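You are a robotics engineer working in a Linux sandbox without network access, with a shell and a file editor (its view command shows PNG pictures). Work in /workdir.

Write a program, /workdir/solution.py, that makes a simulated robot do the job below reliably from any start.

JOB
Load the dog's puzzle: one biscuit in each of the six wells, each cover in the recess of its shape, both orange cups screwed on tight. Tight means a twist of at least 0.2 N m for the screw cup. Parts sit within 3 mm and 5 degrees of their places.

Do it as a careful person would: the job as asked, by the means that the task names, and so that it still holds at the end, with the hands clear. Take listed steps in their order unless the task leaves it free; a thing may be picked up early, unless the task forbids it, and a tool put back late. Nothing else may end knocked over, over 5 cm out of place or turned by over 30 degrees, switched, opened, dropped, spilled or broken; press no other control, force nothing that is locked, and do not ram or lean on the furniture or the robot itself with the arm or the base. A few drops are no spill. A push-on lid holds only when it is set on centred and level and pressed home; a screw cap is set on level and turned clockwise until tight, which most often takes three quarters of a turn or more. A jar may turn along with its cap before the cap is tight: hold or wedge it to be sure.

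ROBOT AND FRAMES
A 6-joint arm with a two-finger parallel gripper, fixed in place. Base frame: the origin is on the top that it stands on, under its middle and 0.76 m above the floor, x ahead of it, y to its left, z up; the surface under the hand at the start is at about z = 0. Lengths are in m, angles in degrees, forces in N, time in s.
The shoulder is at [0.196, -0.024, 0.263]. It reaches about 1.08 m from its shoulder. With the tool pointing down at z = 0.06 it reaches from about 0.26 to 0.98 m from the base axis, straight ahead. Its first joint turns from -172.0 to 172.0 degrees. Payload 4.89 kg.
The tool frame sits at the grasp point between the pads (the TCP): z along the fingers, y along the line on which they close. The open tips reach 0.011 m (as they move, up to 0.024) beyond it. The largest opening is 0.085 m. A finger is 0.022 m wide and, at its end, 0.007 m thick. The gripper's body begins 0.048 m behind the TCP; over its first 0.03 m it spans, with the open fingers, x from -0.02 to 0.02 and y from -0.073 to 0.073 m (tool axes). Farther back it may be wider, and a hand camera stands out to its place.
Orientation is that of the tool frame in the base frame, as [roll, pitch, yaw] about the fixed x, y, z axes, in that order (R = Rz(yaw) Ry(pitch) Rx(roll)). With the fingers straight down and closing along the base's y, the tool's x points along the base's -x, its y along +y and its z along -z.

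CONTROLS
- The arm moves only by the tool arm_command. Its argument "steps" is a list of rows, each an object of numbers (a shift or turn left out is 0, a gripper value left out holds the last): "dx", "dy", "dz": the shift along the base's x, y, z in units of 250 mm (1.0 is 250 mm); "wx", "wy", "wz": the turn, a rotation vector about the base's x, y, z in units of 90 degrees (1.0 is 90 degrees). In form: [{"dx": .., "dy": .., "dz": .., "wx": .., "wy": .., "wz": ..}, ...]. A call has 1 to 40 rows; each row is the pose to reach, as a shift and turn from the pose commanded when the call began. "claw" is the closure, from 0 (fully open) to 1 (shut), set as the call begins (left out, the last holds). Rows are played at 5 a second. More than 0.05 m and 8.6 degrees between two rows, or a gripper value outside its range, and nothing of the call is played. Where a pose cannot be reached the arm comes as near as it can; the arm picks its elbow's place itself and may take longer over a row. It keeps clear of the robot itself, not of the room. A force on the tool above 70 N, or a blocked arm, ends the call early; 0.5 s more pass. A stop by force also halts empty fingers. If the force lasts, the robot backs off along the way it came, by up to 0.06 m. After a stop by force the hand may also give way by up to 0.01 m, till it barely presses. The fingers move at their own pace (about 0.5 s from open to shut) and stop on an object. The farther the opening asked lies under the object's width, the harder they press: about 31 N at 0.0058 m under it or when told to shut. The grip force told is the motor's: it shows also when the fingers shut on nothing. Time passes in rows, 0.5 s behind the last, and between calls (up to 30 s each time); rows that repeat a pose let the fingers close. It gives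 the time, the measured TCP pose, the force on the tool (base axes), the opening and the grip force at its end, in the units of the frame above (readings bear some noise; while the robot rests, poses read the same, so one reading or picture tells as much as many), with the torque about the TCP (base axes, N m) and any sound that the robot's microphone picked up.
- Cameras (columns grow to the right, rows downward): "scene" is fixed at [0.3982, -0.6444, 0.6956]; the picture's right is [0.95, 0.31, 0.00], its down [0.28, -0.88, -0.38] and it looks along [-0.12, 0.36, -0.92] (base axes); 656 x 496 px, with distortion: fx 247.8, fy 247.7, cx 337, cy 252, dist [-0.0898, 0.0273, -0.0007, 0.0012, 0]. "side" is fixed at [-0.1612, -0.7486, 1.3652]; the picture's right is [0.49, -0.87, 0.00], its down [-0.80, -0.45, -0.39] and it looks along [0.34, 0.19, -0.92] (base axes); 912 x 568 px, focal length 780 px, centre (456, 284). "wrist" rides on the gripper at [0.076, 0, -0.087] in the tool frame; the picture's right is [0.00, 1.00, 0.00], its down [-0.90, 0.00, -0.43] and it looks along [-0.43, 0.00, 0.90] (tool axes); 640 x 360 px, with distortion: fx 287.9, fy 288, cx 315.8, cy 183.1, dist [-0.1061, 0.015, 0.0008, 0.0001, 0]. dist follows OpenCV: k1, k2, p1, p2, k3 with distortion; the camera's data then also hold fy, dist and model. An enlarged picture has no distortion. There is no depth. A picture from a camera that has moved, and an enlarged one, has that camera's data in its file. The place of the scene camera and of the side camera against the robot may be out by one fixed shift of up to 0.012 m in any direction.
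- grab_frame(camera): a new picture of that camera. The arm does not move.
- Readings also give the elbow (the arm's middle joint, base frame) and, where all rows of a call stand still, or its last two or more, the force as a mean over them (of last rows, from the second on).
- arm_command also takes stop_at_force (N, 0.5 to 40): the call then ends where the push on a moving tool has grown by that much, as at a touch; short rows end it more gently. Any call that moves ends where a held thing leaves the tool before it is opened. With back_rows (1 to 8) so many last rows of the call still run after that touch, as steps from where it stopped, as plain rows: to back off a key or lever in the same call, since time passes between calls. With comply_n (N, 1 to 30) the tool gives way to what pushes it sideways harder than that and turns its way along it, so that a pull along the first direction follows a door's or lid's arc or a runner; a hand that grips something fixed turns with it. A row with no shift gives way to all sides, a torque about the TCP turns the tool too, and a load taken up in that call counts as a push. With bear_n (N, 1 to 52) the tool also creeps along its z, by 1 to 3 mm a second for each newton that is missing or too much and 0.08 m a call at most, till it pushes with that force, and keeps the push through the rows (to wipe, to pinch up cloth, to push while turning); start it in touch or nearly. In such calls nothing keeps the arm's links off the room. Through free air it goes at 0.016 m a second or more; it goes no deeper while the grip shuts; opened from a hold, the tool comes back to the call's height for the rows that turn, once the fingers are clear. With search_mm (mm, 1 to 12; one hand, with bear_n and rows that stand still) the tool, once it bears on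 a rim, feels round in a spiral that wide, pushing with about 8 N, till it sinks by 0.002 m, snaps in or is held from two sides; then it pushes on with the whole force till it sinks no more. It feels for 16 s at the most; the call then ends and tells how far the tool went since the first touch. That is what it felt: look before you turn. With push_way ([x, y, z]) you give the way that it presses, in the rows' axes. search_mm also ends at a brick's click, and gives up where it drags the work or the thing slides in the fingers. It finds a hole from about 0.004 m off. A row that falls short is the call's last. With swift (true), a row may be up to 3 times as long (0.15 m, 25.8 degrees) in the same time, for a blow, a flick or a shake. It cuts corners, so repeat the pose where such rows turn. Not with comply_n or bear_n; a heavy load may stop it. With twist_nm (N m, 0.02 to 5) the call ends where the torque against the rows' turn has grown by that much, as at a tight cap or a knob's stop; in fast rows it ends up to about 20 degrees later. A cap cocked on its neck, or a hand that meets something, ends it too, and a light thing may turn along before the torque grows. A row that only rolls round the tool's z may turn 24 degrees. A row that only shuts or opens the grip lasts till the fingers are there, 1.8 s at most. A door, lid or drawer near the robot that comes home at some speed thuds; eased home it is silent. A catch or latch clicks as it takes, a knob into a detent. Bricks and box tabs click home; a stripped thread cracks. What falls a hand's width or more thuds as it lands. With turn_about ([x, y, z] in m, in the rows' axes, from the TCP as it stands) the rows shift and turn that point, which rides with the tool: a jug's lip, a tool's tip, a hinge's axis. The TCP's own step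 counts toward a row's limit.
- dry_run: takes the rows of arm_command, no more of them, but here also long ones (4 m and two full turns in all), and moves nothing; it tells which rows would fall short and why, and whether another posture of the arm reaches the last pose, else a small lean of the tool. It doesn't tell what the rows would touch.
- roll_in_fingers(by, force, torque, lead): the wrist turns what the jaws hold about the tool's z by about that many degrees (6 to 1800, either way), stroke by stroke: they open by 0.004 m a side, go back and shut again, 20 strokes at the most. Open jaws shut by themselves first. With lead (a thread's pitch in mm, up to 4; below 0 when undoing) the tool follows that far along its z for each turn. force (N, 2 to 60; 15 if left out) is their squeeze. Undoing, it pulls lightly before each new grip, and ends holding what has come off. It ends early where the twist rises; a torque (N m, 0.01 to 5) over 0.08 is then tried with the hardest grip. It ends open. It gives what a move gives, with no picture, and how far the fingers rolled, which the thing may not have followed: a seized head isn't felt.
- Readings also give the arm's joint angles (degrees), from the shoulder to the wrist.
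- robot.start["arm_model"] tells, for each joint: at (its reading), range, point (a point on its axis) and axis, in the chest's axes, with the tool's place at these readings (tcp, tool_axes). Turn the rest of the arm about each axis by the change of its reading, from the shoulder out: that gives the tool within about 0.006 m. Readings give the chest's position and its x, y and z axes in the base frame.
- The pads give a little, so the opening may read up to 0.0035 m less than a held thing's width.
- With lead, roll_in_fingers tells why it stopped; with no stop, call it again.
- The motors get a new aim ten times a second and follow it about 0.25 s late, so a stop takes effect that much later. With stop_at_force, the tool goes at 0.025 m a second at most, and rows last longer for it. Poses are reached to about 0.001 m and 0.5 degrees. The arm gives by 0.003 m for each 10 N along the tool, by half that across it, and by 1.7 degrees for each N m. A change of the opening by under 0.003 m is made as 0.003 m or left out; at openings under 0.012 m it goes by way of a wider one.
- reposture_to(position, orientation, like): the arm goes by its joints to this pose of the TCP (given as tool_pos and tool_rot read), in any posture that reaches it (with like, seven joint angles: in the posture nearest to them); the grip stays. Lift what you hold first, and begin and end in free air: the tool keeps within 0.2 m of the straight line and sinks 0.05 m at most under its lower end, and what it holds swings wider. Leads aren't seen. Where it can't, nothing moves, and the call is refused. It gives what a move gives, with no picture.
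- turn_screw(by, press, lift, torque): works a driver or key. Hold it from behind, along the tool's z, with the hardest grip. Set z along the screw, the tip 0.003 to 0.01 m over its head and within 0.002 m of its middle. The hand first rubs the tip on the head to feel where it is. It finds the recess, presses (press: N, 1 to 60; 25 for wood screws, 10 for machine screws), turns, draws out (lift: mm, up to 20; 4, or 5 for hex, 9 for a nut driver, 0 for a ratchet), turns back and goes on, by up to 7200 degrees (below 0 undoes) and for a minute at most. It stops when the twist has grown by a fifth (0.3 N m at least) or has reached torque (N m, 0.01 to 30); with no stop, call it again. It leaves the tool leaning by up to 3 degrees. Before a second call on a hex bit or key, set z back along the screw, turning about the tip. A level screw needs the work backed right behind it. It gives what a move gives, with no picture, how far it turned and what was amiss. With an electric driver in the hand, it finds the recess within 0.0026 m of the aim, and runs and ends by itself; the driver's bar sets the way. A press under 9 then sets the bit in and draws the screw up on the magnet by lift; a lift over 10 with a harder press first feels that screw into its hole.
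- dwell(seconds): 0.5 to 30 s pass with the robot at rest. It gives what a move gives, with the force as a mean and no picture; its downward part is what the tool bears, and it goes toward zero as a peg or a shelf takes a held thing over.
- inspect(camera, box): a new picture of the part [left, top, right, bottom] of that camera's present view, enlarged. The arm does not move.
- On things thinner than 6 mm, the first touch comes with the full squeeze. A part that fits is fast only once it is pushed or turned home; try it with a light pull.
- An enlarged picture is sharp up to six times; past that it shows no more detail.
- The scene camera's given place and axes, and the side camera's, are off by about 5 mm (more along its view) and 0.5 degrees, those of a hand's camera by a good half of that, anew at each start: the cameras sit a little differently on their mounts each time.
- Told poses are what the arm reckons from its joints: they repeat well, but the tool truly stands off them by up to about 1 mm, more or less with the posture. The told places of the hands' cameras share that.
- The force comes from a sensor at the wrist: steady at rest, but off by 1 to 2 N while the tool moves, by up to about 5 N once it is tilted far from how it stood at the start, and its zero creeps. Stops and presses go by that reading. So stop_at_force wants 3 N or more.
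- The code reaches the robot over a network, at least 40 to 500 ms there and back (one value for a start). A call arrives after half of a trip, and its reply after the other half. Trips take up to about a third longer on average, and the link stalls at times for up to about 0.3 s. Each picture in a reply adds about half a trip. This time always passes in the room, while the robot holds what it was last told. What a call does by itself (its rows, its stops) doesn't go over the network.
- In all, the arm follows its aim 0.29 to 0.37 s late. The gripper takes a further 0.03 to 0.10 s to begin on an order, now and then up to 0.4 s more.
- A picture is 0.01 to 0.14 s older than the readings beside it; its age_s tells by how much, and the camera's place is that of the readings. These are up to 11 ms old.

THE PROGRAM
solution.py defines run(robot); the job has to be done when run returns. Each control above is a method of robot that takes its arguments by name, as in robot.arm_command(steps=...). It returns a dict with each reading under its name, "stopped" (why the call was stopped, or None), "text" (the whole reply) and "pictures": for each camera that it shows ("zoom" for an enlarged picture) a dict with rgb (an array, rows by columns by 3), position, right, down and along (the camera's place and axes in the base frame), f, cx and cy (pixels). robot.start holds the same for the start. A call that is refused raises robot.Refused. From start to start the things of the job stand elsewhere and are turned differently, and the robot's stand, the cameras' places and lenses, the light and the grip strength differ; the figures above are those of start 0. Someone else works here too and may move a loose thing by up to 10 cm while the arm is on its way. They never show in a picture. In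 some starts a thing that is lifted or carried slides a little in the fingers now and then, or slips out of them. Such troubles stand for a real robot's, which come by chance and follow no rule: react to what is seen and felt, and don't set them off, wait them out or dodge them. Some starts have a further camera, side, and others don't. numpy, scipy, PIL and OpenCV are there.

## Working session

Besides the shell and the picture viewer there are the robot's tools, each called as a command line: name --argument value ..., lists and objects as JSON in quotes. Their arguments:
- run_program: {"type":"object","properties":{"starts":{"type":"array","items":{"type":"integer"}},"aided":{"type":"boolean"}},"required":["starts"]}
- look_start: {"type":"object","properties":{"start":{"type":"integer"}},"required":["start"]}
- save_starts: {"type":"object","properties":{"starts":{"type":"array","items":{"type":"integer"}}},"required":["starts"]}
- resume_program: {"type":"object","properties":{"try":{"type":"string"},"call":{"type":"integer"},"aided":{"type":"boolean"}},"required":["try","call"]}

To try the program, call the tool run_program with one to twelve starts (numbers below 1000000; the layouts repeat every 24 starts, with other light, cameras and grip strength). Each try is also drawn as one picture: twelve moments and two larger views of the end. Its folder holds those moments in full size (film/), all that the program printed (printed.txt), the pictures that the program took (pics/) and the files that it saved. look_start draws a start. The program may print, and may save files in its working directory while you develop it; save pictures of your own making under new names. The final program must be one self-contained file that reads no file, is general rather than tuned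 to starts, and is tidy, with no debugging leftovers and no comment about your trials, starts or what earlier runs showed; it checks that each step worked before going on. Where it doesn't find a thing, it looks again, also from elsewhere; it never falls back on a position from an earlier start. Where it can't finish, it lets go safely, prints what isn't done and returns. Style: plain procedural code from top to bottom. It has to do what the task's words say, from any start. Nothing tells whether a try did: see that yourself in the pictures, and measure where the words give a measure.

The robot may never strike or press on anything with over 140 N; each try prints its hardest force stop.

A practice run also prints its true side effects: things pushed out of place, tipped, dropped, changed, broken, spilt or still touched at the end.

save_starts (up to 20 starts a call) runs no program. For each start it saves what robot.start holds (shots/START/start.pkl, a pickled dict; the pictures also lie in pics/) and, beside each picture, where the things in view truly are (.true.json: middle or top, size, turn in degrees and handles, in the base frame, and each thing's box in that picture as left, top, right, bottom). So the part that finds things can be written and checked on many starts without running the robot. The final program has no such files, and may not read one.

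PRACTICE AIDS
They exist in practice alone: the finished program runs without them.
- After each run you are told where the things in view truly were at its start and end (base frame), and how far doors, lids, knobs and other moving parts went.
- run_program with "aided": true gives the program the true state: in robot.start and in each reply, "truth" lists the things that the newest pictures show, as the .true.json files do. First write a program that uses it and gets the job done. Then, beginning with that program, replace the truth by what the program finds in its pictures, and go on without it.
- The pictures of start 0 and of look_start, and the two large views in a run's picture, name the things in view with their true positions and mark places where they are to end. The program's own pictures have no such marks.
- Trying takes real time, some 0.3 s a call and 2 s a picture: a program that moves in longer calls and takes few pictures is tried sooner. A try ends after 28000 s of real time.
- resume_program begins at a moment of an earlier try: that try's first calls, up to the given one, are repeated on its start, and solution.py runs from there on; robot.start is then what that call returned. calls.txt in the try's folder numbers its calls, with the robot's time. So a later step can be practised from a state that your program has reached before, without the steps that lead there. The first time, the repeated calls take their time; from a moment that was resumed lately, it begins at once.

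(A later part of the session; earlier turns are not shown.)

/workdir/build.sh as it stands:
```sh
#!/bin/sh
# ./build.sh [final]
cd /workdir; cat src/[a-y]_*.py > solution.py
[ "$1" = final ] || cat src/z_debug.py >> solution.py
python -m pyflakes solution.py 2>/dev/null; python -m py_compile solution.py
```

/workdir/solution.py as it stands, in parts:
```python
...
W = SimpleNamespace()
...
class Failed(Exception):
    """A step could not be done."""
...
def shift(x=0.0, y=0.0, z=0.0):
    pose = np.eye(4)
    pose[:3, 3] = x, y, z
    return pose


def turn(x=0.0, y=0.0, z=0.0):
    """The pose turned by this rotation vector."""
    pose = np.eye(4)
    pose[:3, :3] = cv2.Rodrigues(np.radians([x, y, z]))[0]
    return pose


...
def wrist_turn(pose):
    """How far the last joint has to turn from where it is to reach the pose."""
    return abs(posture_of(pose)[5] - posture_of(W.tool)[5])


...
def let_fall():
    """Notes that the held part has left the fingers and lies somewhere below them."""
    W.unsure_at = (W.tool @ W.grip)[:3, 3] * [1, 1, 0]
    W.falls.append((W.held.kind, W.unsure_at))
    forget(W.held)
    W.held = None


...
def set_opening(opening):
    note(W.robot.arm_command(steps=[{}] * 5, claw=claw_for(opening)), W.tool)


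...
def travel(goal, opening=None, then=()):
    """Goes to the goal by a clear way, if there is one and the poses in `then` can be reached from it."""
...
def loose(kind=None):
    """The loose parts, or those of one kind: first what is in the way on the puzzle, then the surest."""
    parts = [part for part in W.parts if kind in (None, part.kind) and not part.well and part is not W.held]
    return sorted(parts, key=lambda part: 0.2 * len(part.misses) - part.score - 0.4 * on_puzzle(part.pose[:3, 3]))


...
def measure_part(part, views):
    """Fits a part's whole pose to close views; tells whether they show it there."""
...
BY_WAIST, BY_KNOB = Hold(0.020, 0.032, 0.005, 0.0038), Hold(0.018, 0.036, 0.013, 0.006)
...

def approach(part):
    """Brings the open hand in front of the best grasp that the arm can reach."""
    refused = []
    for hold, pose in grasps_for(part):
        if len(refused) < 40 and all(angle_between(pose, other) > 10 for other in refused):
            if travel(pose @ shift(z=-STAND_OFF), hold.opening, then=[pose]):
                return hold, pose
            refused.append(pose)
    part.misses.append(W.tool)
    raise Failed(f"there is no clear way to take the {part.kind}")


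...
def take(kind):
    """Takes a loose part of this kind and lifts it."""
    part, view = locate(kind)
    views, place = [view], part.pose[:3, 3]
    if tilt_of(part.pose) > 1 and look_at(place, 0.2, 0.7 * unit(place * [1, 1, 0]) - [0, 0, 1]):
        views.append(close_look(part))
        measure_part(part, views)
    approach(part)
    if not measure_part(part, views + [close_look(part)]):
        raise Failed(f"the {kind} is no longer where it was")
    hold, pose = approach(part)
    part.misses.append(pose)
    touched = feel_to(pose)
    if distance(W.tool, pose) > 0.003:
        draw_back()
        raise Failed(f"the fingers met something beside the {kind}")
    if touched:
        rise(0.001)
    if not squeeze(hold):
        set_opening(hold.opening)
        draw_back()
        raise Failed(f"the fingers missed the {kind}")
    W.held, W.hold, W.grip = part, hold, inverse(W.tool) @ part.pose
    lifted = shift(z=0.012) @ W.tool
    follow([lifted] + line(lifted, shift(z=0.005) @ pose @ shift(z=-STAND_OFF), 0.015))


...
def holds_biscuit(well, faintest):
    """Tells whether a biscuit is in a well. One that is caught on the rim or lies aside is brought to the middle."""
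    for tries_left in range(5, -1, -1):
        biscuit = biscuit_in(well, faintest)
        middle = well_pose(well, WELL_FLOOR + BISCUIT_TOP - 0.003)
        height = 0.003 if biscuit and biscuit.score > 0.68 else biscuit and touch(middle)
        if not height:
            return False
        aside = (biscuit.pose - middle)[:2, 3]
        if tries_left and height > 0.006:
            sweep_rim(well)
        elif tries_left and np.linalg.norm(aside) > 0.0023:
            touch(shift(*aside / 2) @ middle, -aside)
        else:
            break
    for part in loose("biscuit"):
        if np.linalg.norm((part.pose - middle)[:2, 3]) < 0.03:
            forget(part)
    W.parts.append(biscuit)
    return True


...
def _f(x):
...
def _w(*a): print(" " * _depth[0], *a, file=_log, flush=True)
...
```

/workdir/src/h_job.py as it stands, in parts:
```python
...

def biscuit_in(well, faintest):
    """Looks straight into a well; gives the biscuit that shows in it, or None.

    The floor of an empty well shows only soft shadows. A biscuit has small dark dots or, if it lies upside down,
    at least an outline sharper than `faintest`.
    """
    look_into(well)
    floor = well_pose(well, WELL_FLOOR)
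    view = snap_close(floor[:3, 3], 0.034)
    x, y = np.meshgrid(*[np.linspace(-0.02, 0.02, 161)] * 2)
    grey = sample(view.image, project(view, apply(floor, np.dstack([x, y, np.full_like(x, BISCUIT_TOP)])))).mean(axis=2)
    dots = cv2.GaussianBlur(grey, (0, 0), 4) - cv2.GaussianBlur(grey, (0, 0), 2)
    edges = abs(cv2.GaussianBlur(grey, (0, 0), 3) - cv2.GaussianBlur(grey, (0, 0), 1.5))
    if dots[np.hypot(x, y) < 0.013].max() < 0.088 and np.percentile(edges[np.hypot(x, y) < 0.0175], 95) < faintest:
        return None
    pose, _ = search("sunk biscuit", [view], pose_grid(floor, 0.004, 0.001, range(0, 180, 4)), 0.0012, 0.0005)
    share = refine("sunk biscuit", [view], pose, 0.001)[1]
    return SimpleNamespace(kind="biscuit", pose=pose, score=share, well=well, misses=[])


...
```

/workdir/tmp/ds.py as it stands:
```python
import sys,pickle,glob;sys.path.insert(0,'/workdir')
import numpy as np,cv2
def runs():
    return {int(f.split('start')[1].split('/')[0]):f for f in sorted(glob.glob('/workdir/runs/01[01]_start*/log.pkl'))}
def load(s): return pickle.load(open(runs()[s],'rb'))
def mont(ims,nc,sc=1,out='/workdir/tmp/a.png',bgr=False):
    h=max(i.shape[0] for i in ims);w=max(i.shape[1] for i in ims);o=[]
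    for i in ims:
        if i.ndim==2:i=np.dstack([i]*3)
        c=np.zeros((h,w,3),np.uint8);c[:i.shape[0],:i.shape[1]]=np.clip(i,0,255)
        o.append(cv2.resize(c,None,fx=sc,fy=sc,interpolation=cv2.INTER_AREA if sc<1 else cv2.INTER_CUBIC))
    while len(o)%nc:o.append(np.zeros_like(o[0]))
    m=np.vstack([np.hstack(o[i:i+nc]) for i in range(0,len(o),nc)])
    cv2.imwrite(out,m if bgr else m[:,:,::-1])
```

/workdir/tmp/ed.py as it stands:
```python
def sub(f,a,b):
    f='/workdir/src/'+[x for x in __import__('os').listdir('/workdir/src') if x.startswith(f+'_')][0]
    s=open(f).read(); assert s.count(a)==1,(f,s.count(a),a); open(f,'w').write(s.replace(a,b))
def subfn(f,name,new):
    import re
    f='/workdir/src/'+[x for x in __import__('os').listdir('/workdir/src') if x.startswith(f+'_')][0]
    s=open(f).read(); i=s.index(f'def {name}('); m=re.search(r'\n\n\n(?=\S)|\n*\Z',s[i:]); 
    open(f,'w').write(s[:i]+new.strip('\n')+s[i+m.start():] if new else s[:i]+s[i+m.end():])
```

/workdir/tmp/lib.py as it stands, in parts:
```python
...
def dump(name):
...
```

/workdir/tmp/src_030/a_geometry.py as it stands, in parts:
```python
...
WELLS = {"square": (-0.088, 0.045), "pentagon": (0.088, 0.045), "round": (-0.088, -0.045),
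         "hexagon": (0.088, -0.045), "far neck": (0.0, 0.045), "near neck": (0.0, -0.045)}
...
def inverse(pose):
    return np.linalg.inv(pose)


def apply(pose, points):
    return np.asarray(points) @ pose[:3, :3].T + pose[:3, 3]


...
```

run_program --starts '[48,49,53,54]' --aided true

```text
start 48: the program ran to its end; ended at 700 s after 356 calls; force stops 0; side effects: none; picture: runs/032_start48/film.png
truly, at the start (base frame, m): dog puzzle middle [0.329, -0.508, 0.024], turned -85.0 degrees; bone biscuit middle [0.331, -0.182, 0.016], turned 133.0 degrees; bone biscuit middle [0.204, -0.285, 0.006], turned -162.0 degrees; bone biscuit middle [0.41, -0.092, 0.016], turned -1.0 degrees; bone biscuit middle [0.229, -0.089, 0.011], turned -92.0 degrees; bone biscuit middle [0.232, -0.166, 0.015], turned 57.0 degrees; bone biscuit middle [0.285, -0.239, 0.016], turned 74.0 degrees; square cover middle [0.298, -0.925, 0.026], turned -90.0 degrees; pentagon cover middle [0.323, -0.714, 0.026], turned -8.0 degrees; round cover middle [0.319, -0.802, 0.026], turned -172.0 degrees; hexagon cover middle [0.402, -0.925, 0.026], turned -90.0 degrees; screw cup middle [0.208, -0.767, 0.012], turned -128.0 degrees; screw cup middle [0.402, -0.825, 0.022], turned -90.0 degrees; biscuit board middle [0.335, -0.196, 0.005], turned -91.0 degrees; leaflet middle [0.597, -0.479, 0.133], turned -88.0 degrees
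truly, at the end (base frame, m): dog puzzle middle [0.329, -0.508, 0.024], turned -85.0 degrees; bone biscuit middle [0.379, -0.593, 0.015], turned -62.0 degrees; bone biscuit middle [0.367, -0.418, 0.015], turned -10.0 degrees; bone biscuit middle [0.277, -0.423, 0.015], turned 108.0 degrees; bone biscuit middle [0.229, -0.089, 0.011], turned -92.0 degrees; bone biscuit middle [0.232, -0.166, 0.015], turned 57.0 degrees; bone biscuit middle [0.291, -0.6, 0.015], turned 56.0 degrees; square cover middle [0.298, -0.925, 0.026], turned -90.0 degrees; pentagon cover middle [0.323, -0.714, 0.026], turned -8.0 degrees; round cover middle [0.319, -0.802, 0.026], turned -172.0 degrees; hexagon cover middle [0.402, -0.925, 0.026], turned -90.0 degrees; screw cup middle [0.208, -0.767, 0.012], turned -128.0 degrees; screw cup middle [0.402, -0.825, 0.022], turned -90.0 degrees; biscuit board middle [0.335, -0.196, 0.005], turned -91.0 degrees; leaflet middle [0.597, -0.479, 0.133], turned -88.0 degrees; cover board middle [0.35, -0.825, 0.005], turned -90.0 degrees
At the square well: the biscuit slipped out of the fingers.
The puzzle is loaded.

start 49: the program ran to its end; ended at 748 s after 352 calls; force stops 0; side effects: none; picture: runs/032_start49/film.png
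truly, at the start (base frame, m): dog puzzle middle [0.513, -0.367, 0.024], turned 1.0 degrees; bone biscuit middle [0.11, -0.329, 0.016], turned 96.0 degrees; bone biscuit middle [0.117, -0.415, 0.016], turned 132.0 degrees; bone biscuit middle [0.326, -0.491, 0.006], turned -80.0 degrees; bone biscuit middle [0.187, -0.464, 0.012], turned 114.0 degrees; bone biscuit middle [0.165, -0.307, 0.016], turned -40.0 degrees; bone biscuit middle [0.27, -0.493, 0.006], turned 21.0 degrees; square cover middle [0.925, -0.402, 0.026], turned 0.0 degrees; pentagon cover middle [0.737, -0.305, 0.026], turned -44.0 degrees; round cover middle [0.825, -0.402, 0.026], turned 0.0 degrees; hexagon cover middle [0.925, -0.298, 0.026], turned 0.0 degrees; screw cup middle [0.732, -0.45, 0.022], turned 137.0 degrees; screw cup middle [0.825, -0.298, 0.022], turned 0.0 degrees; leaflet middle [0.492, -0.104, 0.133], turned -5.0 degrees; pepper mill middle [0.523, 0.094, 0.09], turned 103.0 degrees; pillar candle middle [0.609, 0.069, 0.067], turned 1.0 degrees
truly, at the end (base frame, m): dog puzzle middle [0.513, -0.367, 0.024], turned 1.0 degrees; bone biscuit middle [0.601, -0.411, 0.015], turned -33.0 degrees; bone biscuit middle [0.424, -0.323, 0.015], turned -154.0 degrees; bone biscuit middle [0.326, -0.491, 0.006], turned -80.0 degrees; bone biscuit middle [0.187, -0.464, 0.012], turned 114.0 degrees; bone biscuit middle [0.603, -0.322, 0.015], turned -42.0 degrees; bone biscuit middle [0.426, -0.413, 0.015], turned 9.0 degrees; square cover middle [0.925, -0.402, 0.026], turned 0.0 degrees; pentagon cover middle [0.737, -0.305, 0.026], turned -44.0 degrees; round cover middle [0.825, -0.402, 0.026], turned 0.0 degrees; hexagon cover middle [0.925, -0.298, 0.026], turned 0.0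 degrees; screw cup middle [0.732, -0.45, 0.022], turned 137.0 degrees; screw cup middle [0.825, -0.298, 0.022], turned 0.0 degrees; leaflet middle [0.512, -0.102, 0.133], turned -5.0 degrees; biscuit board middle [0.215, -0.35, 0.005], turned 0.0 degrees; cover board middle [0.825, -0.35, 0.005], turned 0.0 degrees
The puzzle is loaded.

start 53: the program ran to its end; ended at 482 s after 258 calls; force stops 0; side effects: none; picture: runs/032_start53/film.png
truly, at the start (base frame, m): dog puzzle middle [0.256, -0.508, 0.024], turned 155.0 degrees; bone biscuit middle [0.247, -0.084, 0.016], turned 38.0 degrees; bone biscuit middle [0.224, -0.151, 0.012], turned -47.0 degrees; bone biscuit middle [0.413, -0.085, 0.016], turned 14.0 degrees; bone biscuit middle [0.223, -0.228, 0.012], turned -170.0 degrees; bone biscuit middle [0.381, -0.163, 0.016], turned 131.0 degrees; bone biscuit middle [0.325, -0.264, 0.016], turned 59.0 degrees; square cover middle [0.202, -0.807, 0.016], turned -42.0 degrees; pentagon cover middle [0.405, -0.725, 0.026], turned -90.0 degrees; round cover middle [0.298, -0.825, 0.026], turned -90.0 degrees; hexagon cover middle [0.402, -0.925, 0.026], turned -90.0 degrees; screw cup middle [0.314, -0.744, 0.022], turned 8.0 degrees; screw cup middle [0.402, -0.825, 0.022], turned -90.0 degrees; leaflet middle [0.615, -0.476, 0.133], turned -93.0 degrees; biscuit board middle [0.338, -0.18, 0.005], turned -90.0 degrees; pepper mill middle [0.785, -0.52, 0.09], turned 10.0 degrees
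truly, at the end (base frame, m): dog puzzle middle [0.256, -0.508, 0.024], turned 155.0 degrees; bone biscuit middle [0.247, -0.084, 0.016], turned 38.0 degrees; bone biscuit middle [0.224, -0.151, 0.012], turned -47.0 degrees; bone biscuit middle [0.157, -0.511, 0.015], turned 174.0 degrees; bone biscuit middle [0.196, -0.429, 0.015], turned -122.0 degrees; bone biscuit middle [0.316, -0.586, 0.015], turned -19.0 degrees; bone biscuit middle [0.355, -0.505, 0.015], turned -127.0 degrees; square cover middle [0.202, -0.807, 0.016], turned -42.0 degrees; pentagon cover middle [0.405, -0.725, 0.026], turned -90.0 degrees; round cover middle [0.298, -0.825, 0.026], turned -90.0 degrees; hexagon cover middle [0.402, -0.925, 0.026], turned -90.0 degrees; screw cup middle [0.314, -0.744, 0.022], turned 8.0 degrees; screw cup middle [0.402, -0.825, 0.022], turned -90.0 degrees; biscuit board middle [0.338, -0.18, 0.005], turned -90.0 degrees; leaflet middle [0.615, -0.476, 0.133], turned -93.0 degrees; cover board middle [0.35, -0.825, 0.005], turned -90.0 degrees
The puzzle is loaded.

start 54: the program ran to its end; ended at 1003 s after 480 calls; force stops 0; side effects: none; picture: runs/032_start54/film.png
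truly, at the start (base frame, m): dog puzzle middle [0.58, 0.156, 0.024], turned 45.0 degrees; bone biscuit middle [0.297, -0.106, 0.016], turned 91.0 degrees; bone biscuit middle [0.445, -0.115, 0.016], turned -27.0 degrees; bone biscuit middle [0.285, -0.174, 0.012], turned 52.0 degrees; bone biscuit middle [0.501, -0.109, 0.006], turned 134.0 degrees; bone biscuit middle [0.351, -0.158, 0.016], turned 85.0 degrees; bone biscuit middle [0.539, -0.071, 0.006], turned 16.0 degrees; square cover middle [0.709, 0.469, 0.021], turned -43.0 degrees; pentagon cover middle [0.645, 0.384, 0.023], turned -44.0 degrees; round cover middle [0.847, 0.212, 0.016], turned 69.0 degrees; hexagon cover middle [0.829, 0.479, 0.026], turned 45.0 degrees; screw cup middle [0.813, 0.311, 0.022], turned -5.0 degrees; screw cup middle [0.759, 0.408, 0.022], turned 45.0 degrees; leaflet middle [0.379, 0.281, 0.133], turned 44.0 degrees; pepper mill middle [0.272, 0.463, 0.09], turned 145.0 degrees; pillar candle middle [0.334, 0.525, 0.067], turned 45.0 degrees
truly, at the end (base frame, m): dog puzzle middle [0.58, 0.156, 0.024], turned 45.0 degrees; bone biscuit middle [0.673, 0.185, 0.015], turned 122.0 degrees; bone biscuit middle [0.445, -0.115, 0.016], turned -27.0 degrees; bone biscuit middle [0.285, -0.174, 0.012], turned 52.0 degrees; bone biscuit middle [0.487, 0.124, 0.015], turned 17.0 degrees; bone biscuit middle [0.611, 0.247, 0.015], turned 178.0 degrees; bone biscuit middle [0.55, 0.059, 0.02], turned 26.0 degrees; square cover middle [0.709, 0.469, 0.021], turned -43.0 degrees; pentagon cover middle [0.645, 0.384, 0.023], turned -44.0 degrees; round cover middle [0.847, 0.212, 0.016], turned 69.0 degrees; hexagon cover middle [0.829, 0.479, 0.026], turned 45.0 degrees;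 screw cup middle [0.813, 0.311, 0.022], turned -5.0 degrees; screw cup middle [0.759, 0.408, 0.022], turned 45.0 degrees; biscuit board middle [0.364, -0.06, 0.005], turned 45.0 degrees; leaflet middle [0.388, 0.321, 0.133], turned 44.0 degrees; cover board middle [0.795, 0.371, 0.005], turned 45.0 degrees
The puzzle is loaded.
```

```bash
cd /workdir; for s in 48 49 53 54; do echo == $s; grep -E 'DROP|biscuit_in|holds_biscuit|touch|FAILED|PRESS' runs/032_start$s/log.txt | sed 's/bone biscuit//; s/  */ /g; s/touch <[^>]*>/touch/' | cut -c1-110 | tr '\n' ' ' | sed 's/DROP/\nDROP/g; s/biscuit_in/\n  in/g'; echo; done
```

```text
== 48
 
DROP <100.4 31.9 66.0 y-147.9 t0.5>  
  in pentagon 0.43 [ [-12. -4. 28.] tilt 47 z [0.009, 0.047]]  touch -> 12.0  
  in pentagon 0.82 [ [ 1. -3. 15.] tilt 0 z [0.009, 0.021]]  holds_biscuit pentagon True  
DROP <79.6 -37.9 66.0 y150.6 t0.2>  
  in hexagon 0.56 [ [-7. 6. 30.] tilt 105 z [0.007, 0.052]]  touch -> 23.8  
  in hexagon 0.76 [ [ 3. 2. 15.] tilt 180 z [0.009, 0.021]]  touch [-4. 1.7] -> 3.0  
  in hexagon 0.75 [ [ 1. -1. 15.] tilt 180 z [0.009, 0.021]]  holds_biscuit hexagon True  FAILED take the biscuit slipped out of the fingers  
  in square None   holds_biscuit square False  
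DROP <-96.6 33.8 66.1 y119.8 t0.0>  
  in square 0.56 [ [ 4. -2. 29.] tilt 90 z [0.009, 0.05]]  touch -> 31.5  
  in square 0.68 [ [-5. -0. 25.] tilt 148 z [0.008, 0.041]]  touch -> 18.3  
  in square 0.82 [ [ 1. -1. 16.] tilt 180 z [0.009, 0.021]]  holds_biscuit square True  
  in round None   holds_biscuit round False  
DROP <-99.7 -51.6 66.1 y30.2 t0.3>  
  in round 0.49 [ [ 4. -9. 29.] tilt 90 z [0.009, 0.05]]  touch -> 31.4  
  in round 0.82 [ [-1. -1. 15.] tilt 180 z [0.009, 0.021]]  holds_biscuit round True 
== 49
 
DROP <93.7 33.8 65.3 y-179.9 t0.2>  
  in pentagon 0.59 [ [ 5. -7. 26.] tilt 37 z [0.009, 0.043]]  touch -> 12.6  
  in pentagon 0.79 [ [ 4. -1. 15.] tilt 0 z [0.009, 0.021]]  holds_biscuit pentagon True  
DROP <102.5 -55.0 64.9 y150.2 t0.0>  
  in hexagon 0.54 [ [ 1. -2. 29.] tilt 90 z [0.009, 0.05]]  touch -> 29.5  
  in hexagon 0.82 [ [ 1. 0. 15.] tilt 180 z [0.009, 0.021]]  holds_biscuit hexagon True  
DROP <-79.5 55.0 66.6 y180.0 t0.0>  
  in square 0.44 [ [-5. 12. 31.] tilt 90 z [0.007, 0.053]]  touch -> 25.8  
  in square 0.5 [ [12. 5. 29.] tilt 46 z [0.009, 0.047]]  touch -> 17.4  
  in square 0.82 [ [ 0. -0. 16.] tilt 0 z [0.009, 0.021]]  holds_biscuit square True  
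DROP <-105.0 -49.5 65.4 y30.3 t0.6>  
  in round 0.41 [ [-12. -1. 27.] tilt 45 z [0.009, 0.046]]  touch -> 13.7  
  in round 0.79 [ [ 1. -1. 15.] tilt 0 z [0.009, 0.021]]  holds_biscuit round True 
== 53
 
DROP <-97.3 29.1 66.1 y-59.5 t0.4>  
  in square 0.46 [ [-11. 4. 28.] tilt 137 z [0.008, 0.047]]  touch -> 14.0  
  in square 0.81 [ [-0. -2. 15.] tilt 180 z [0.009, 0.021]]  touch [-1.8 -2.2] -> 2.7  
  in square 0.82 [ [ 1. 1. 15.] tilt 180 z [0.009, 0.021]]  holds_biscuit square True  
DROP <78.4 41.5 66.3 y150.3 t0.0>  
  in pentagon 0.34 [ [ 5. -12. 30.] tilt 90 z [0.007, 0.053]]  touch -> 24.4  
  in pentagon 0.82 [ [ 1. 1. 15.] tilt 180 z [0.009, 0.021]]  holds_biscuit pentagon True  
DROP <-91.4 -26.8 66.4 y-89.6 t0.0>  
  in round 0.81 [ [ 0. 1. 15.] tilt 180 z [0.009, 0.021]]  holds_biscuit round True  
DROP <80.1 -50.6 66.6 y-119.9 t0.0>  
  in hexagon 0.49 [ [-2. -4. 26.] tilt 34 z [0.009, 0.043]]  touch -> 17.1  
  in hexagon 0.76 [ [ 1. -0. 15.] tilt 0 z [0.009, 0.021]]  holds_biscuit hexagon True 
== 54
 
DROP <106.2 49.3 66.4 y90.1 t0.5>  
  in pentagon 0.72 [ [-2. -1. 16.] tilt 180 z [0.009, 0.021]]  holds_biscuit pentagon True  
DROP <79.5 -38.9 65.8 y90.1 t0.6>  
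  in hexagon 0.46 [ [-8. 4. 25.] tilt 33 z [0.008, 0.043]]  touch -> 17.6  
  in hexagon 0.63 [ [-7. 3. 25.] tilt 31 z [0.008, 0.042]]  touch -> 12.8  
  in hexagon 0.81 [ [-4. 3. 16.] tilt 0 z [0.009, 0.021]]  touch [3.8 1.1] -> 2.8  
  in hexagon 0.82 [ [-2. 1. 16.] tilt 0 z [0.009, 0.021]]  holds_biscuit hexagon True  
DROP <-76.2 31.5 65.4 y119.8 t0.0>  
  in square 0.51 [ [-5. -1. 25.] tilt 149 z [0.008, 0.041]]  touch -> 17.8  
  in square 0.71 [ [-1. -1. 15.] tilt 180 z [0.009, 0.021]]  holds_biscuit square True  
DROP <-89.2 -34.5 65.4 y0.7 t0.0>  
  in round 0.4 [ [-1. -2. 20.] tilt 90 z [0.009, 0.031]]  touch -> 7.7  
  in round 0.54 [ [-1. -2. 20.] tilt 90 z [0.009, 0.031]]  touch -> 7.8  
  in round 0.5 [ [-2. -1. 20.] tilt 90 z [0.009, 0.031]]  touch -> 7.7  
  in round 0.56 [ [-2. -1. 20.] tilt 90 z [0.009, 0.031]]  touch -> 7.5  
  in round 0.54 [ [-2. -1. 20.] tilt 90 z [0.009, 0.031]]  touch -> 7.5  
  in round 0.5 [ [-2. -1. 20.] tilt 90 z [0.009, 0.031]]  touch -> 7.5  holds_biscuit round True 
```

```bash
cd /workdir/tmp; python - <<'E'
from lib import *
import re
n=0
for d in sorted(glob.glob('/workdir/runs/0[12][0-9]_*')+glob.glob('/workdir/runs/030_*')):
    if not os.path.exists(d+'/dump.pkl'): continue
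    D=pickle.load(open(d+'/dump.pkl','rb')); seen={}
    for e in D:
        if e['stack'] and e['stack'][-1]=='holds_biscuit' and e.get('truth') and e['puzzle'] is not None:
            for t in e['truth']:
                if t['name']=='bone biscuit':
                    q=apply(inverse(e['puzzle']),t['centre'])
                    for w,c in WELLS.items():
                        if np.hypot(*(q[:2]-c))<.02 and w not in seen: seen[w]=(t.get('tilt'),round(q[2],3),e['n'])
    n+=len(seen)
    odd={w:s for w,s in seen.items() if s[1]>.018}
    if odd: print(os.path.basename(d),odd)
print(n)
E
sed -n '/193s #115/,/236s/p' ../runs/030_start53/log.txt | grep -E 'check_grip|feel_to|!!' | cut -c1-250
```

```text
014_start51 {'near neck': (35, np.float64(0.026), 168)}
015_start53 {'near neck': (90, np.float64(0.019), 257)}
028_start49 {'round': (90, np.float64(0.02), 255)}
030_start48 {'hexagon': (90, np.float64(0.029), 144), 'square': (38, np.float64(0.027), 328)}
030_start49 {'pentagon': (145, np.float64(0.027), 89), 'round': (68, np.float64(0.031), 130)}
030_start53 {'round': (90, np.float64(0.029), 46), 'far neck': (90, np.float64(0.02), 146)}
030_start54 {'round': (90, np.float64(0.02), 98), 'near neck': (90, np.float64(0.021), 141)}
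030_start59 {'round': (48, np.float64(0.028), 48)}
434
   feel_to False goal <284.0 -514.0 68.3 y94.4 t0.0> at <284.0 -514.0 68.3 y94.4 t0.0> F [-0.5, -0.3, 0.3]
   check_grip grip <-0.6 0.5 32.3 y-0.4 t0.0> 0.0184 TRUE bone biscuit d[-0.7 -0.3 -0. ] tilt 1 yaw 95.0 est <238.7 -548.7 68.0 y95.2 t0.5>
  feel_to False goal <237.0 -547.9 73.2 y95.0 t0.0> at <237.0 -547.9 73.2 y95.1 t0.5> F [0.1, -0.3, 0.6]
```

```bash
cd /workdir; for b in 018 019 020 025 029 030; do echo $b $(cat runs/${b}_*/log.txt | grep -E 'load_biscuit|approach' | awk '/load_biscuit/{w=($0 ~ /neck/)?"neck":"well"; n=0} /approach/{n++; if(n==2){split($2,a,","); print w a[1]}}' | sort | uniq -c | tr '\n' ' '); done; grep -B3 -A25 'load_biscuit near neck' runs/015_start53/log.txt | grep -E 'approach|check_grip' | cut -c1-200
```

```text
018 14 neck(ends 3 neck(waist 50 well(ends 1 well(knob 8 well(waist
019 1 neck(corners 16 neck(ends 1 neck(waist 2 well(corners 34 well(ends
020 14 neck(ends 2 neck(waist 1 well(corners 29 well(ends 29 well(waist
025 12 neck(ends 2 neck(waist 2 well(corners 26 well(ends 1 well(waist
029 1 neck(corners 24 neck(ends 48 well(ends 2 well(waist
030 2 neck(corners 19 neck(ends 1 neck(knob 1 neck(waist 1 well(corners 42 well(ends 4 well(knob 3 well(waist
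   approach (waist,<222.1 -228.5 36.6 y-172.2 t12.9>) [-71.3   0.3   0.    1.4 -12.8 -79. ]
   approach (waist,<222.3 -227.4 35.4 y-173.4 t14.3>) [-69.9   0.3   0.   -0.1 -14.3 -76.9]
   check_grip grip <-9.0 0.6 27.9 y-179.9 t32.0> 0.0112 TRUE bone biscuit d[-0.1 -0.9 -0.9] tilt 12 yaw -175.0 est <297.4 -525.0 68.1 y5.1 t12.2>
```

```bash
cd /workdir/tmp; python - <<'E'
from ed import *
sub('f','''    approach(part)
    if not measure_part(''','''    hold, pose = approach(part)
    if hold is BY_WAIST and not part.misses and len(loose(kind)) > 1:
        # Let go by its waist, a biscuit may roll onto its edge in a deep well, so this one waits for a shallow one.
        part.misses.append(pose)
        return take(kind)
    if not measure_part(''')
sub('h','biscuit.score > 0.68','biscuit.score > 0.72')
E
cat > x_edge.py <<'E'

_CAP[0] = 3000
_rng = np.random.default_rng(); _n = [0]
_tk = take; _lvl = [0]
def take(kind):
    _lvl[0] += 1
    try: _tk(kind)
    finally: _lvl[0] -= 1
    if _lvl[0]: return
    _n[0] += 1
    if _n[0] % 2 == 0 or kind == "cup": return
    src = apply(inverse(W.puzzle), W.held.pose[:3, 3]); sx = np.sign(src[0])
    out = _rng.uniform(0.002, 0.008) if kind == "biscuit" else _rng.uniform(0.004, 0.02)
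    for yaw in sorted((90, 270), key=lambda y: wrist_turn(W.puzzle @ shift(sx * .14, 0, .066) @ turn(z=y) @ inverse(W.grip))):
        goal = W.puzzle @ shift(sx * (0.14 + out), _rng.uniform(-0.06, 0.06), 0.068) @ turn(z=yaw) @ inverse(W.grip)
        if travel(goal): break
    else: return
    at = W.tool @ W.grip; let_fall(); set_opening(W.opening + 0.012)
    _w("DROP", kind, _f(at), _f(inverse(W.puzzle) @ at))
    raise Failed(f"(test) dropped {kind}")
def screw_cup(k): pass
def put_card_back(): pass
E
cd ..; ./build.sh; cat tmp/x_edge.py >> solution.py; python -m py_compile solution.py
```

```text
(no output)
```

run_program --starts '[48,49,53,54]' --aided true

```text
start 48: the program ran to its end; ended at 3003 s after 1402 calls; force stops 0; side effects: none; picture: runs/033_start48/film.png
truly, at the start (base frame, m): dog puzzle middle [0.329, -0.508, 0.024], turned -85.0 degrees; bone biscuit middle [0.331, -0.182, 0.016], turned 133.0 degrees; bone biscuit middle [0.204, -0.285, 0.006], turned -162.0 degrees; bone biscuit middle [0.41, -0.092, 0.016], turned -1.0 degrees; bone biscuit middle [0.229, -0.089, 0.011], turned -92.0 degrees; bone biscuit middle [0.232, -0.166, 0.015], turned 57.0 degrees; bone biscuit middle [0.285, -0.239, 0.016], turned 74.0 degrees; square cover middle [0.298, -0.925, 0.026], turned -90.0 degrees; pentagon cover middle [0.323, -0.714, 0.026], turned -8.0 degrees; round cover middle [0.319, -0.802, 0.026], turned -172.0 degrees; hexagon cover middle [0.402, -0.925, 0.026], turned -90.0 degrees; screw cup middle [0.208, -0.767, 0.012], turned -128.0 degrees; screw cup middle [0.402, -0.825, 0.022], turned -90.0 degrees; biscuit board middle [0.335, -0.196, 0.005], turned -91.0 degrees; leaflet middle [0.597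, -0.479, 0.133], turned -88.0 degrees
truly, at the end (base frame, m): dog puzzle middle [0.329, -0.508, 0.024], turned -85.0 degrees; bone biscuit middle [0.29, -0.601, 0.015], turned -116.0 degrees; bone biscuit middle [0.373, -0.505, 0.029], turned -61.0 degrees; bone biscuit middle [0.31, -0.302, 0.021], turned -96.0 degrees; bone biscuit middle [0.283, -0.512, 0.015], turned -137.0 degrees; bone biscuit middle [0.36, -0.342, 0.011], turned -14.0 degrees; bone biscuit middle [0.38, -0.593, 0.015], turned 70.0 degrees; square cover middle [0.298, -0.925, 0.026], turned -90.0 degrees; pentagon cover middle [0.323, -0.714, 0.026], turned -8.0 degrees; round cover middle [0.319, -0.802, 0.026], turned -172.0 degrees; hexagon cover middle [0.402, -0.925, 0.026], turned -90.0 degrees; screw cup middle [0.208, -0.767, 0.012], turned -128.0 degrees; screw cup middle [0.402, -0.825, 0.022], turned -90.0 degrees; biscuit board middle [0.335, -0.195, 0.005], turned -91.0 degrees; leaflet middle [0.597, -0.479, 0.133], turned -88.0 degrees; drinking glass middle [0.783, -0.416, 0.055], turned 5.0 degrees
At the pentagon well: (test) dropped biscuit.
At the hexagon well: (test) dropped biscuit.
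At the far neck well: (test) dropped biscuit.
At the near neck well: (test) dropped biscuit.
At the square well: no loose biscuit was found.
At the round well: no loose biscuit was found.
At the square well: no loose biscuit was found.
dev time cap

start 49: the program ran to its end; ended at 3005 s after 1403 calls; force stops 0; side effects: none; picture: runs/033_start49/film.png
truly, at the start (base frame, m): dog puzzle middle [0.513, -0.367, 0.024], turned 1.0 degrees; bone biscuit middle [0.11, -0.329, 0.016], turned 96.0 degrees; bone biscuit middle [0.117, -0.415, 0.016], turned 132.0 degrees; bone biscuit middle [0.326, -0.491, 0.006], turned -80.0 degrees; bone biscuit middle [0.187, -0.464, 0.012], turned 114.0 degrees; bone biscuit middle [0.165, -0.307, 0.016], turned -40.0 degrees; bone biscuit middle [0.27, -0.493, 0.006], turned 21.0 degrees; square cover middle [0.925, -0.402, 0.026], turned 0.0 degrees; pentagon cover middle [0.737, -0.305, 0.026], turned -44.0 degrees; round cover middle [0.825, -0.402, 0.026], turned 0.0 degrees; hexagon cover middle [0.925, -0.298, 0.026], turned 0.0 degrees; screw cup middle [0.732, -0.45, 0.022], turned 137.0 degrees; screw cup middle [0.825, -0.298, 0.022], turned 0.0 degrees; leaflet middle [0.492, -0.104, 0.133], turned -5.0 degrees; pepper mill middle [0.523, 0.094, 0.09], turned 103.0 degrees; pillar candle middle [0.609, 0.069, 0.067], turned 1.0 degrees
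truly, at the end (base frame, m): dog puzzle middle [0.513, -0.367, 0.024], turned 1.0 degrees; bone biscuit middle [0.599, -0.32, 0.015], turned 155.0 degrees; bone biscuit middle [0.427, -0.412, 0.015], turned -141.0 degrees; bone biscuit middle [0.601, -0.412, 0.015], turned -55.0 degrees; bone biscuit middle [0.514, -0.411, 0.015], turned 157.0 degrees; bone biscuit middle [0.276, -0.431, 0.021], turned 17.0 degrees; bone biscuit middle [0.513, -0.322, 0.015], turned -3.0 degrees; square cover middle [0.925, -0.402, 0.026], turned 0.0 degrees; pentagon cover middle [0.737, -0.305, 0.026], turned -44.0 degrees; round cover middle [0.825, -0.402, 0.026], turned 0.0 degrees; hexagon cover middle [0.925, -0.298, 0.026], turned 0.0 degrees; screw cup middle [0.732, -0.45, 0.022], turned 137.0 degrees; screw cup middle [0.825, -0.298, 0.022], turned 0.0 degrees; cover board middle [0.825, -0.35, 0.005], turned 0.0 degrees; leaflet middle [0.512, -0.101, 0.133], turned -5.0 degrees; dinner plate middle [0.88, -0.05, 0.013], turned 90.0 degrees
At the pentagon well: (test) dropped biscuit.
At the hexagon well: (test) dropped biscuit.
At the far neck well: (test) dropped biscuit.
At the near neck well: (test) dropped biscuit.
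At the square well: no loose biscuit was found.
At the round well: no loose biscuit was found.
At the square well: no loose biscuit was found.
At the round well: (test) dropped biscuit.
dev time cap

start 53: the program ran to its end; ended at 2328 s after 1192 calls; force stops 0; side effects: none; picture: runs/033_start53/film.png
truly, at the start (base frame, m): dog puzzle middle [0.256, -0.508, 0.024], turned 155.0 degrees; bone biscuit middle [0.247, -0.084, 0.016], turned 38.0 degrees; bone biscuit middle [0.224, -0.151, 0.012], turned -47.0 degrees; bone biscuit middle [0.413, -0.085, 0.016], turned 14.0 degrees; bone biscuit middle [0.223, -0.228, 0.012], turned -170.0 degrees; bone biscuit middle [0.381, -0.163, 0.016], turned 131.0 degrees; bone biscuit middle [0.325, -0.264, 0.016], turned 59.0 degrees; square cover middle [0.202, -0.807, 0.016], turned -42.0 degrees; pentagon cover middle [0.405, -0.725, 0.026], turned -90.0 degrees; round cover middle [0.298, -0.825, 0.026], turned -90.0 degrees; hexagon cover middle [0.402, -0.925, 0.026], turned -90.0 degrees; screw cup middle [0.314, -0.744, 0.022], turned 8.0 degrees; screw cup middle [0.402, -0.825, 0.022], turned -90.0 degrees; leaflet middle [0.615, -0.476, 0.133], turned -93.0 degrees; biscuit board middle [0.338, -0.18, 0.005], turned -90.0 degrees; pepper mill middle [0.785, -0.52, 0.09], turned 10.0 degrees
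truly, at the end (base frame, m): dog puzzle middle [0.256, -0.507, 0.024], turned 155.0 degrees; bone biscuit middle [0.157, -0.512, 0.015], turned 13.0 degrees; bone biscuit middle [0.355, -0.505, 0.015], turned -170.0 degrees; bone biscuit middle [0.037, -0.383, 0.011], turned -15.0 degrees; bone biscuit middle [0.275, -0.467, 0.015], turned -6.0 degrees; bone biscuit middle [0.315, -0.585, 0.015], turned -92.0 degrees; bone biscuit middle [0.236, -0.548, 0.015], turned 144.0 degrees; square cover middle [0.315, -0.586, 0.045], turned -25.0 degrees; pentagon cover middle [0.475, -0.561, 0.019], turned -137.0 degrees; round cover middle [0.354, -0.504, 0.045], turned -68.0 degrees; hexagon cover middle [0.402, -0.925, 0.026], turned -90.0 degrees; screw cup middle [0.314, -0.744, 0.022], turned 8.0 degrees; screw cup middle [0.402, -0.825, 0.022], turned -90.0 degrees; leaflet middle [0.626, -0.475, 0.133], turned -91.0 degrees; cover board middle [0.35, -0.825, 0.005], turned -90.0 degrees; biscuit board middle [0.338, -0.18, 0.005], turned -90.0 degrees
At the square well: (test) dropped biscuit.
At the far neck well: (test) dropped biscuit.
At the pentagon well: (test) dropped biscuit.
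At the round well: (test) dropped biscuit.
At the near neck well: (test) dropped biscuit.
At the hexagon well: there is no clear way for the hand.
At the hexagon well: there is no clear way for the hand.
At the hexagon well: there is no clear way for the hand.
At the hexagon well: there is no clear way for the hand.
At the hexagon well: there is no clear way for the hand.
At the hexagon well: there is no clear way for the hand.
At the hexagon well: there is no clear way for the hand.
At the hexagon well: there is no clear way for the hand.
At the hexagon well: there is no clear way for the hand.
At the hexagon well: there is no clear way for the hand.
At the hexagon well: there is no clear way for the hand.
At the hexagon well: there is no clear way for the hand.
At the hexagon well: there is no clear way for the hand.
At the hexagon well: there is no clear way for the hand.
At the square well: (test) dropped square.
At the pentagon well: (test) dropped pentagon.
At the pentagon well: no loose pentagon was found.
Not done: the cover of the pentagon well.
Not done: the biscuit of the hexagon well.
Not done: the cover of the hexagon well.

start 54: the program ran to its end; ended at 3008 s after 1371 calls; force stops 0; side effects: none; picture: runs/033_start54/film.png
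truly, at the start (base frame, m): dog puzzle middle [0.58, 0.156, 0.024], turned 45.0 degrees; bone biscuit middle [0.297, -0.106, 0.016], turned 91.0 degrees; bone biscuit middle [0.445, -0.115, 0.016], turned -27.0 degrees; bone biscuit middle [0.285, -0.174, 0.012], turned 52.0 degrees; bone biscuit middle [0.501, -0.109, 0.006], turned 134.0 degrees; bone biscuit middle [0.351, -0.158, 0.016], turned 85.0 degrees; bone biscuit middle [0.539, -0.071, 0.006], turned 16.0 degrees; square cover middle [0.709, 0.469, 0.021], turned -43.0 degrees; pentagon cover middle [0.645, 0.384, 0.023], turned -44.0 degrees; round cover middle [0.847, 0.212, 0.016], turned 69.0 degrees; hexagon cover middle [0.829, 0.479, 0.026], turned 45.0 degrees; screw cup middle [0.813, 0.311, 0.022], turned -5.0 degrees; screw cup middle [0.759, 0.408, 0.022], turned 45.0 degrees; leaflet middle [0.379, 0.281, 0.133], turned 44.0 degrees; pepper mill middle [0.272, 0.463, 0.09], turned 145.0 degrees; pillar candle middle [0.334, 0.525, 0.067], turned 45.0 degrees
truly, at the end (base frame, m): dog puzzle middle [0.579, 0.156, 0.024], turned 45.0 degrees; bone biscuit middle [0.61, 0.25, 0.015], turned 167.0 degrees; bone biscuit middle [0.455, 0.069, 0.011], turned -42.0 degrees; bone biscuit middle [0.549, 0.188, 0.015], turned 160.0 degrees; bone biscuit middle [0.452, 0.011, 0.021], turned -20.0 degrees; bone biscuit middle [0.455, 0.04, 0.011], turned 136.0 degrees; bone biscuit middle [0.674, 0.185, 0.015], turned 47.0 degrees; square cover middle [0.709, 0.469, 0.021], turned -43.0 degrees; pentagon cover middle [0.645, 0.384, 0.023], turned -44.0 degrees; round cover middle [0.847, 0.212, 0.016], turned 69.0 degrees; hexagon cover middle [0.829, 0.479, 0.026], turned 45.0 degrees;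 screw cup middle [0.813, 0.311, 0.022], turned -5.0 degrees; screw cup middle [0.759, 0.408, 0.022], turned 45.0 degrees
At the pentagon well: (test) dropped biscuit.
At the hexagon well: (test) dropped biscuit.
At the far neck well: (test) dropped biscuit.
At the near neck well: (test) dropped biscuit.
At the near neck well: no loose biscuit was found.
At the square well: no loose biscuit was found.
At the round well: no loose biscuit was found.
dev time cap
```

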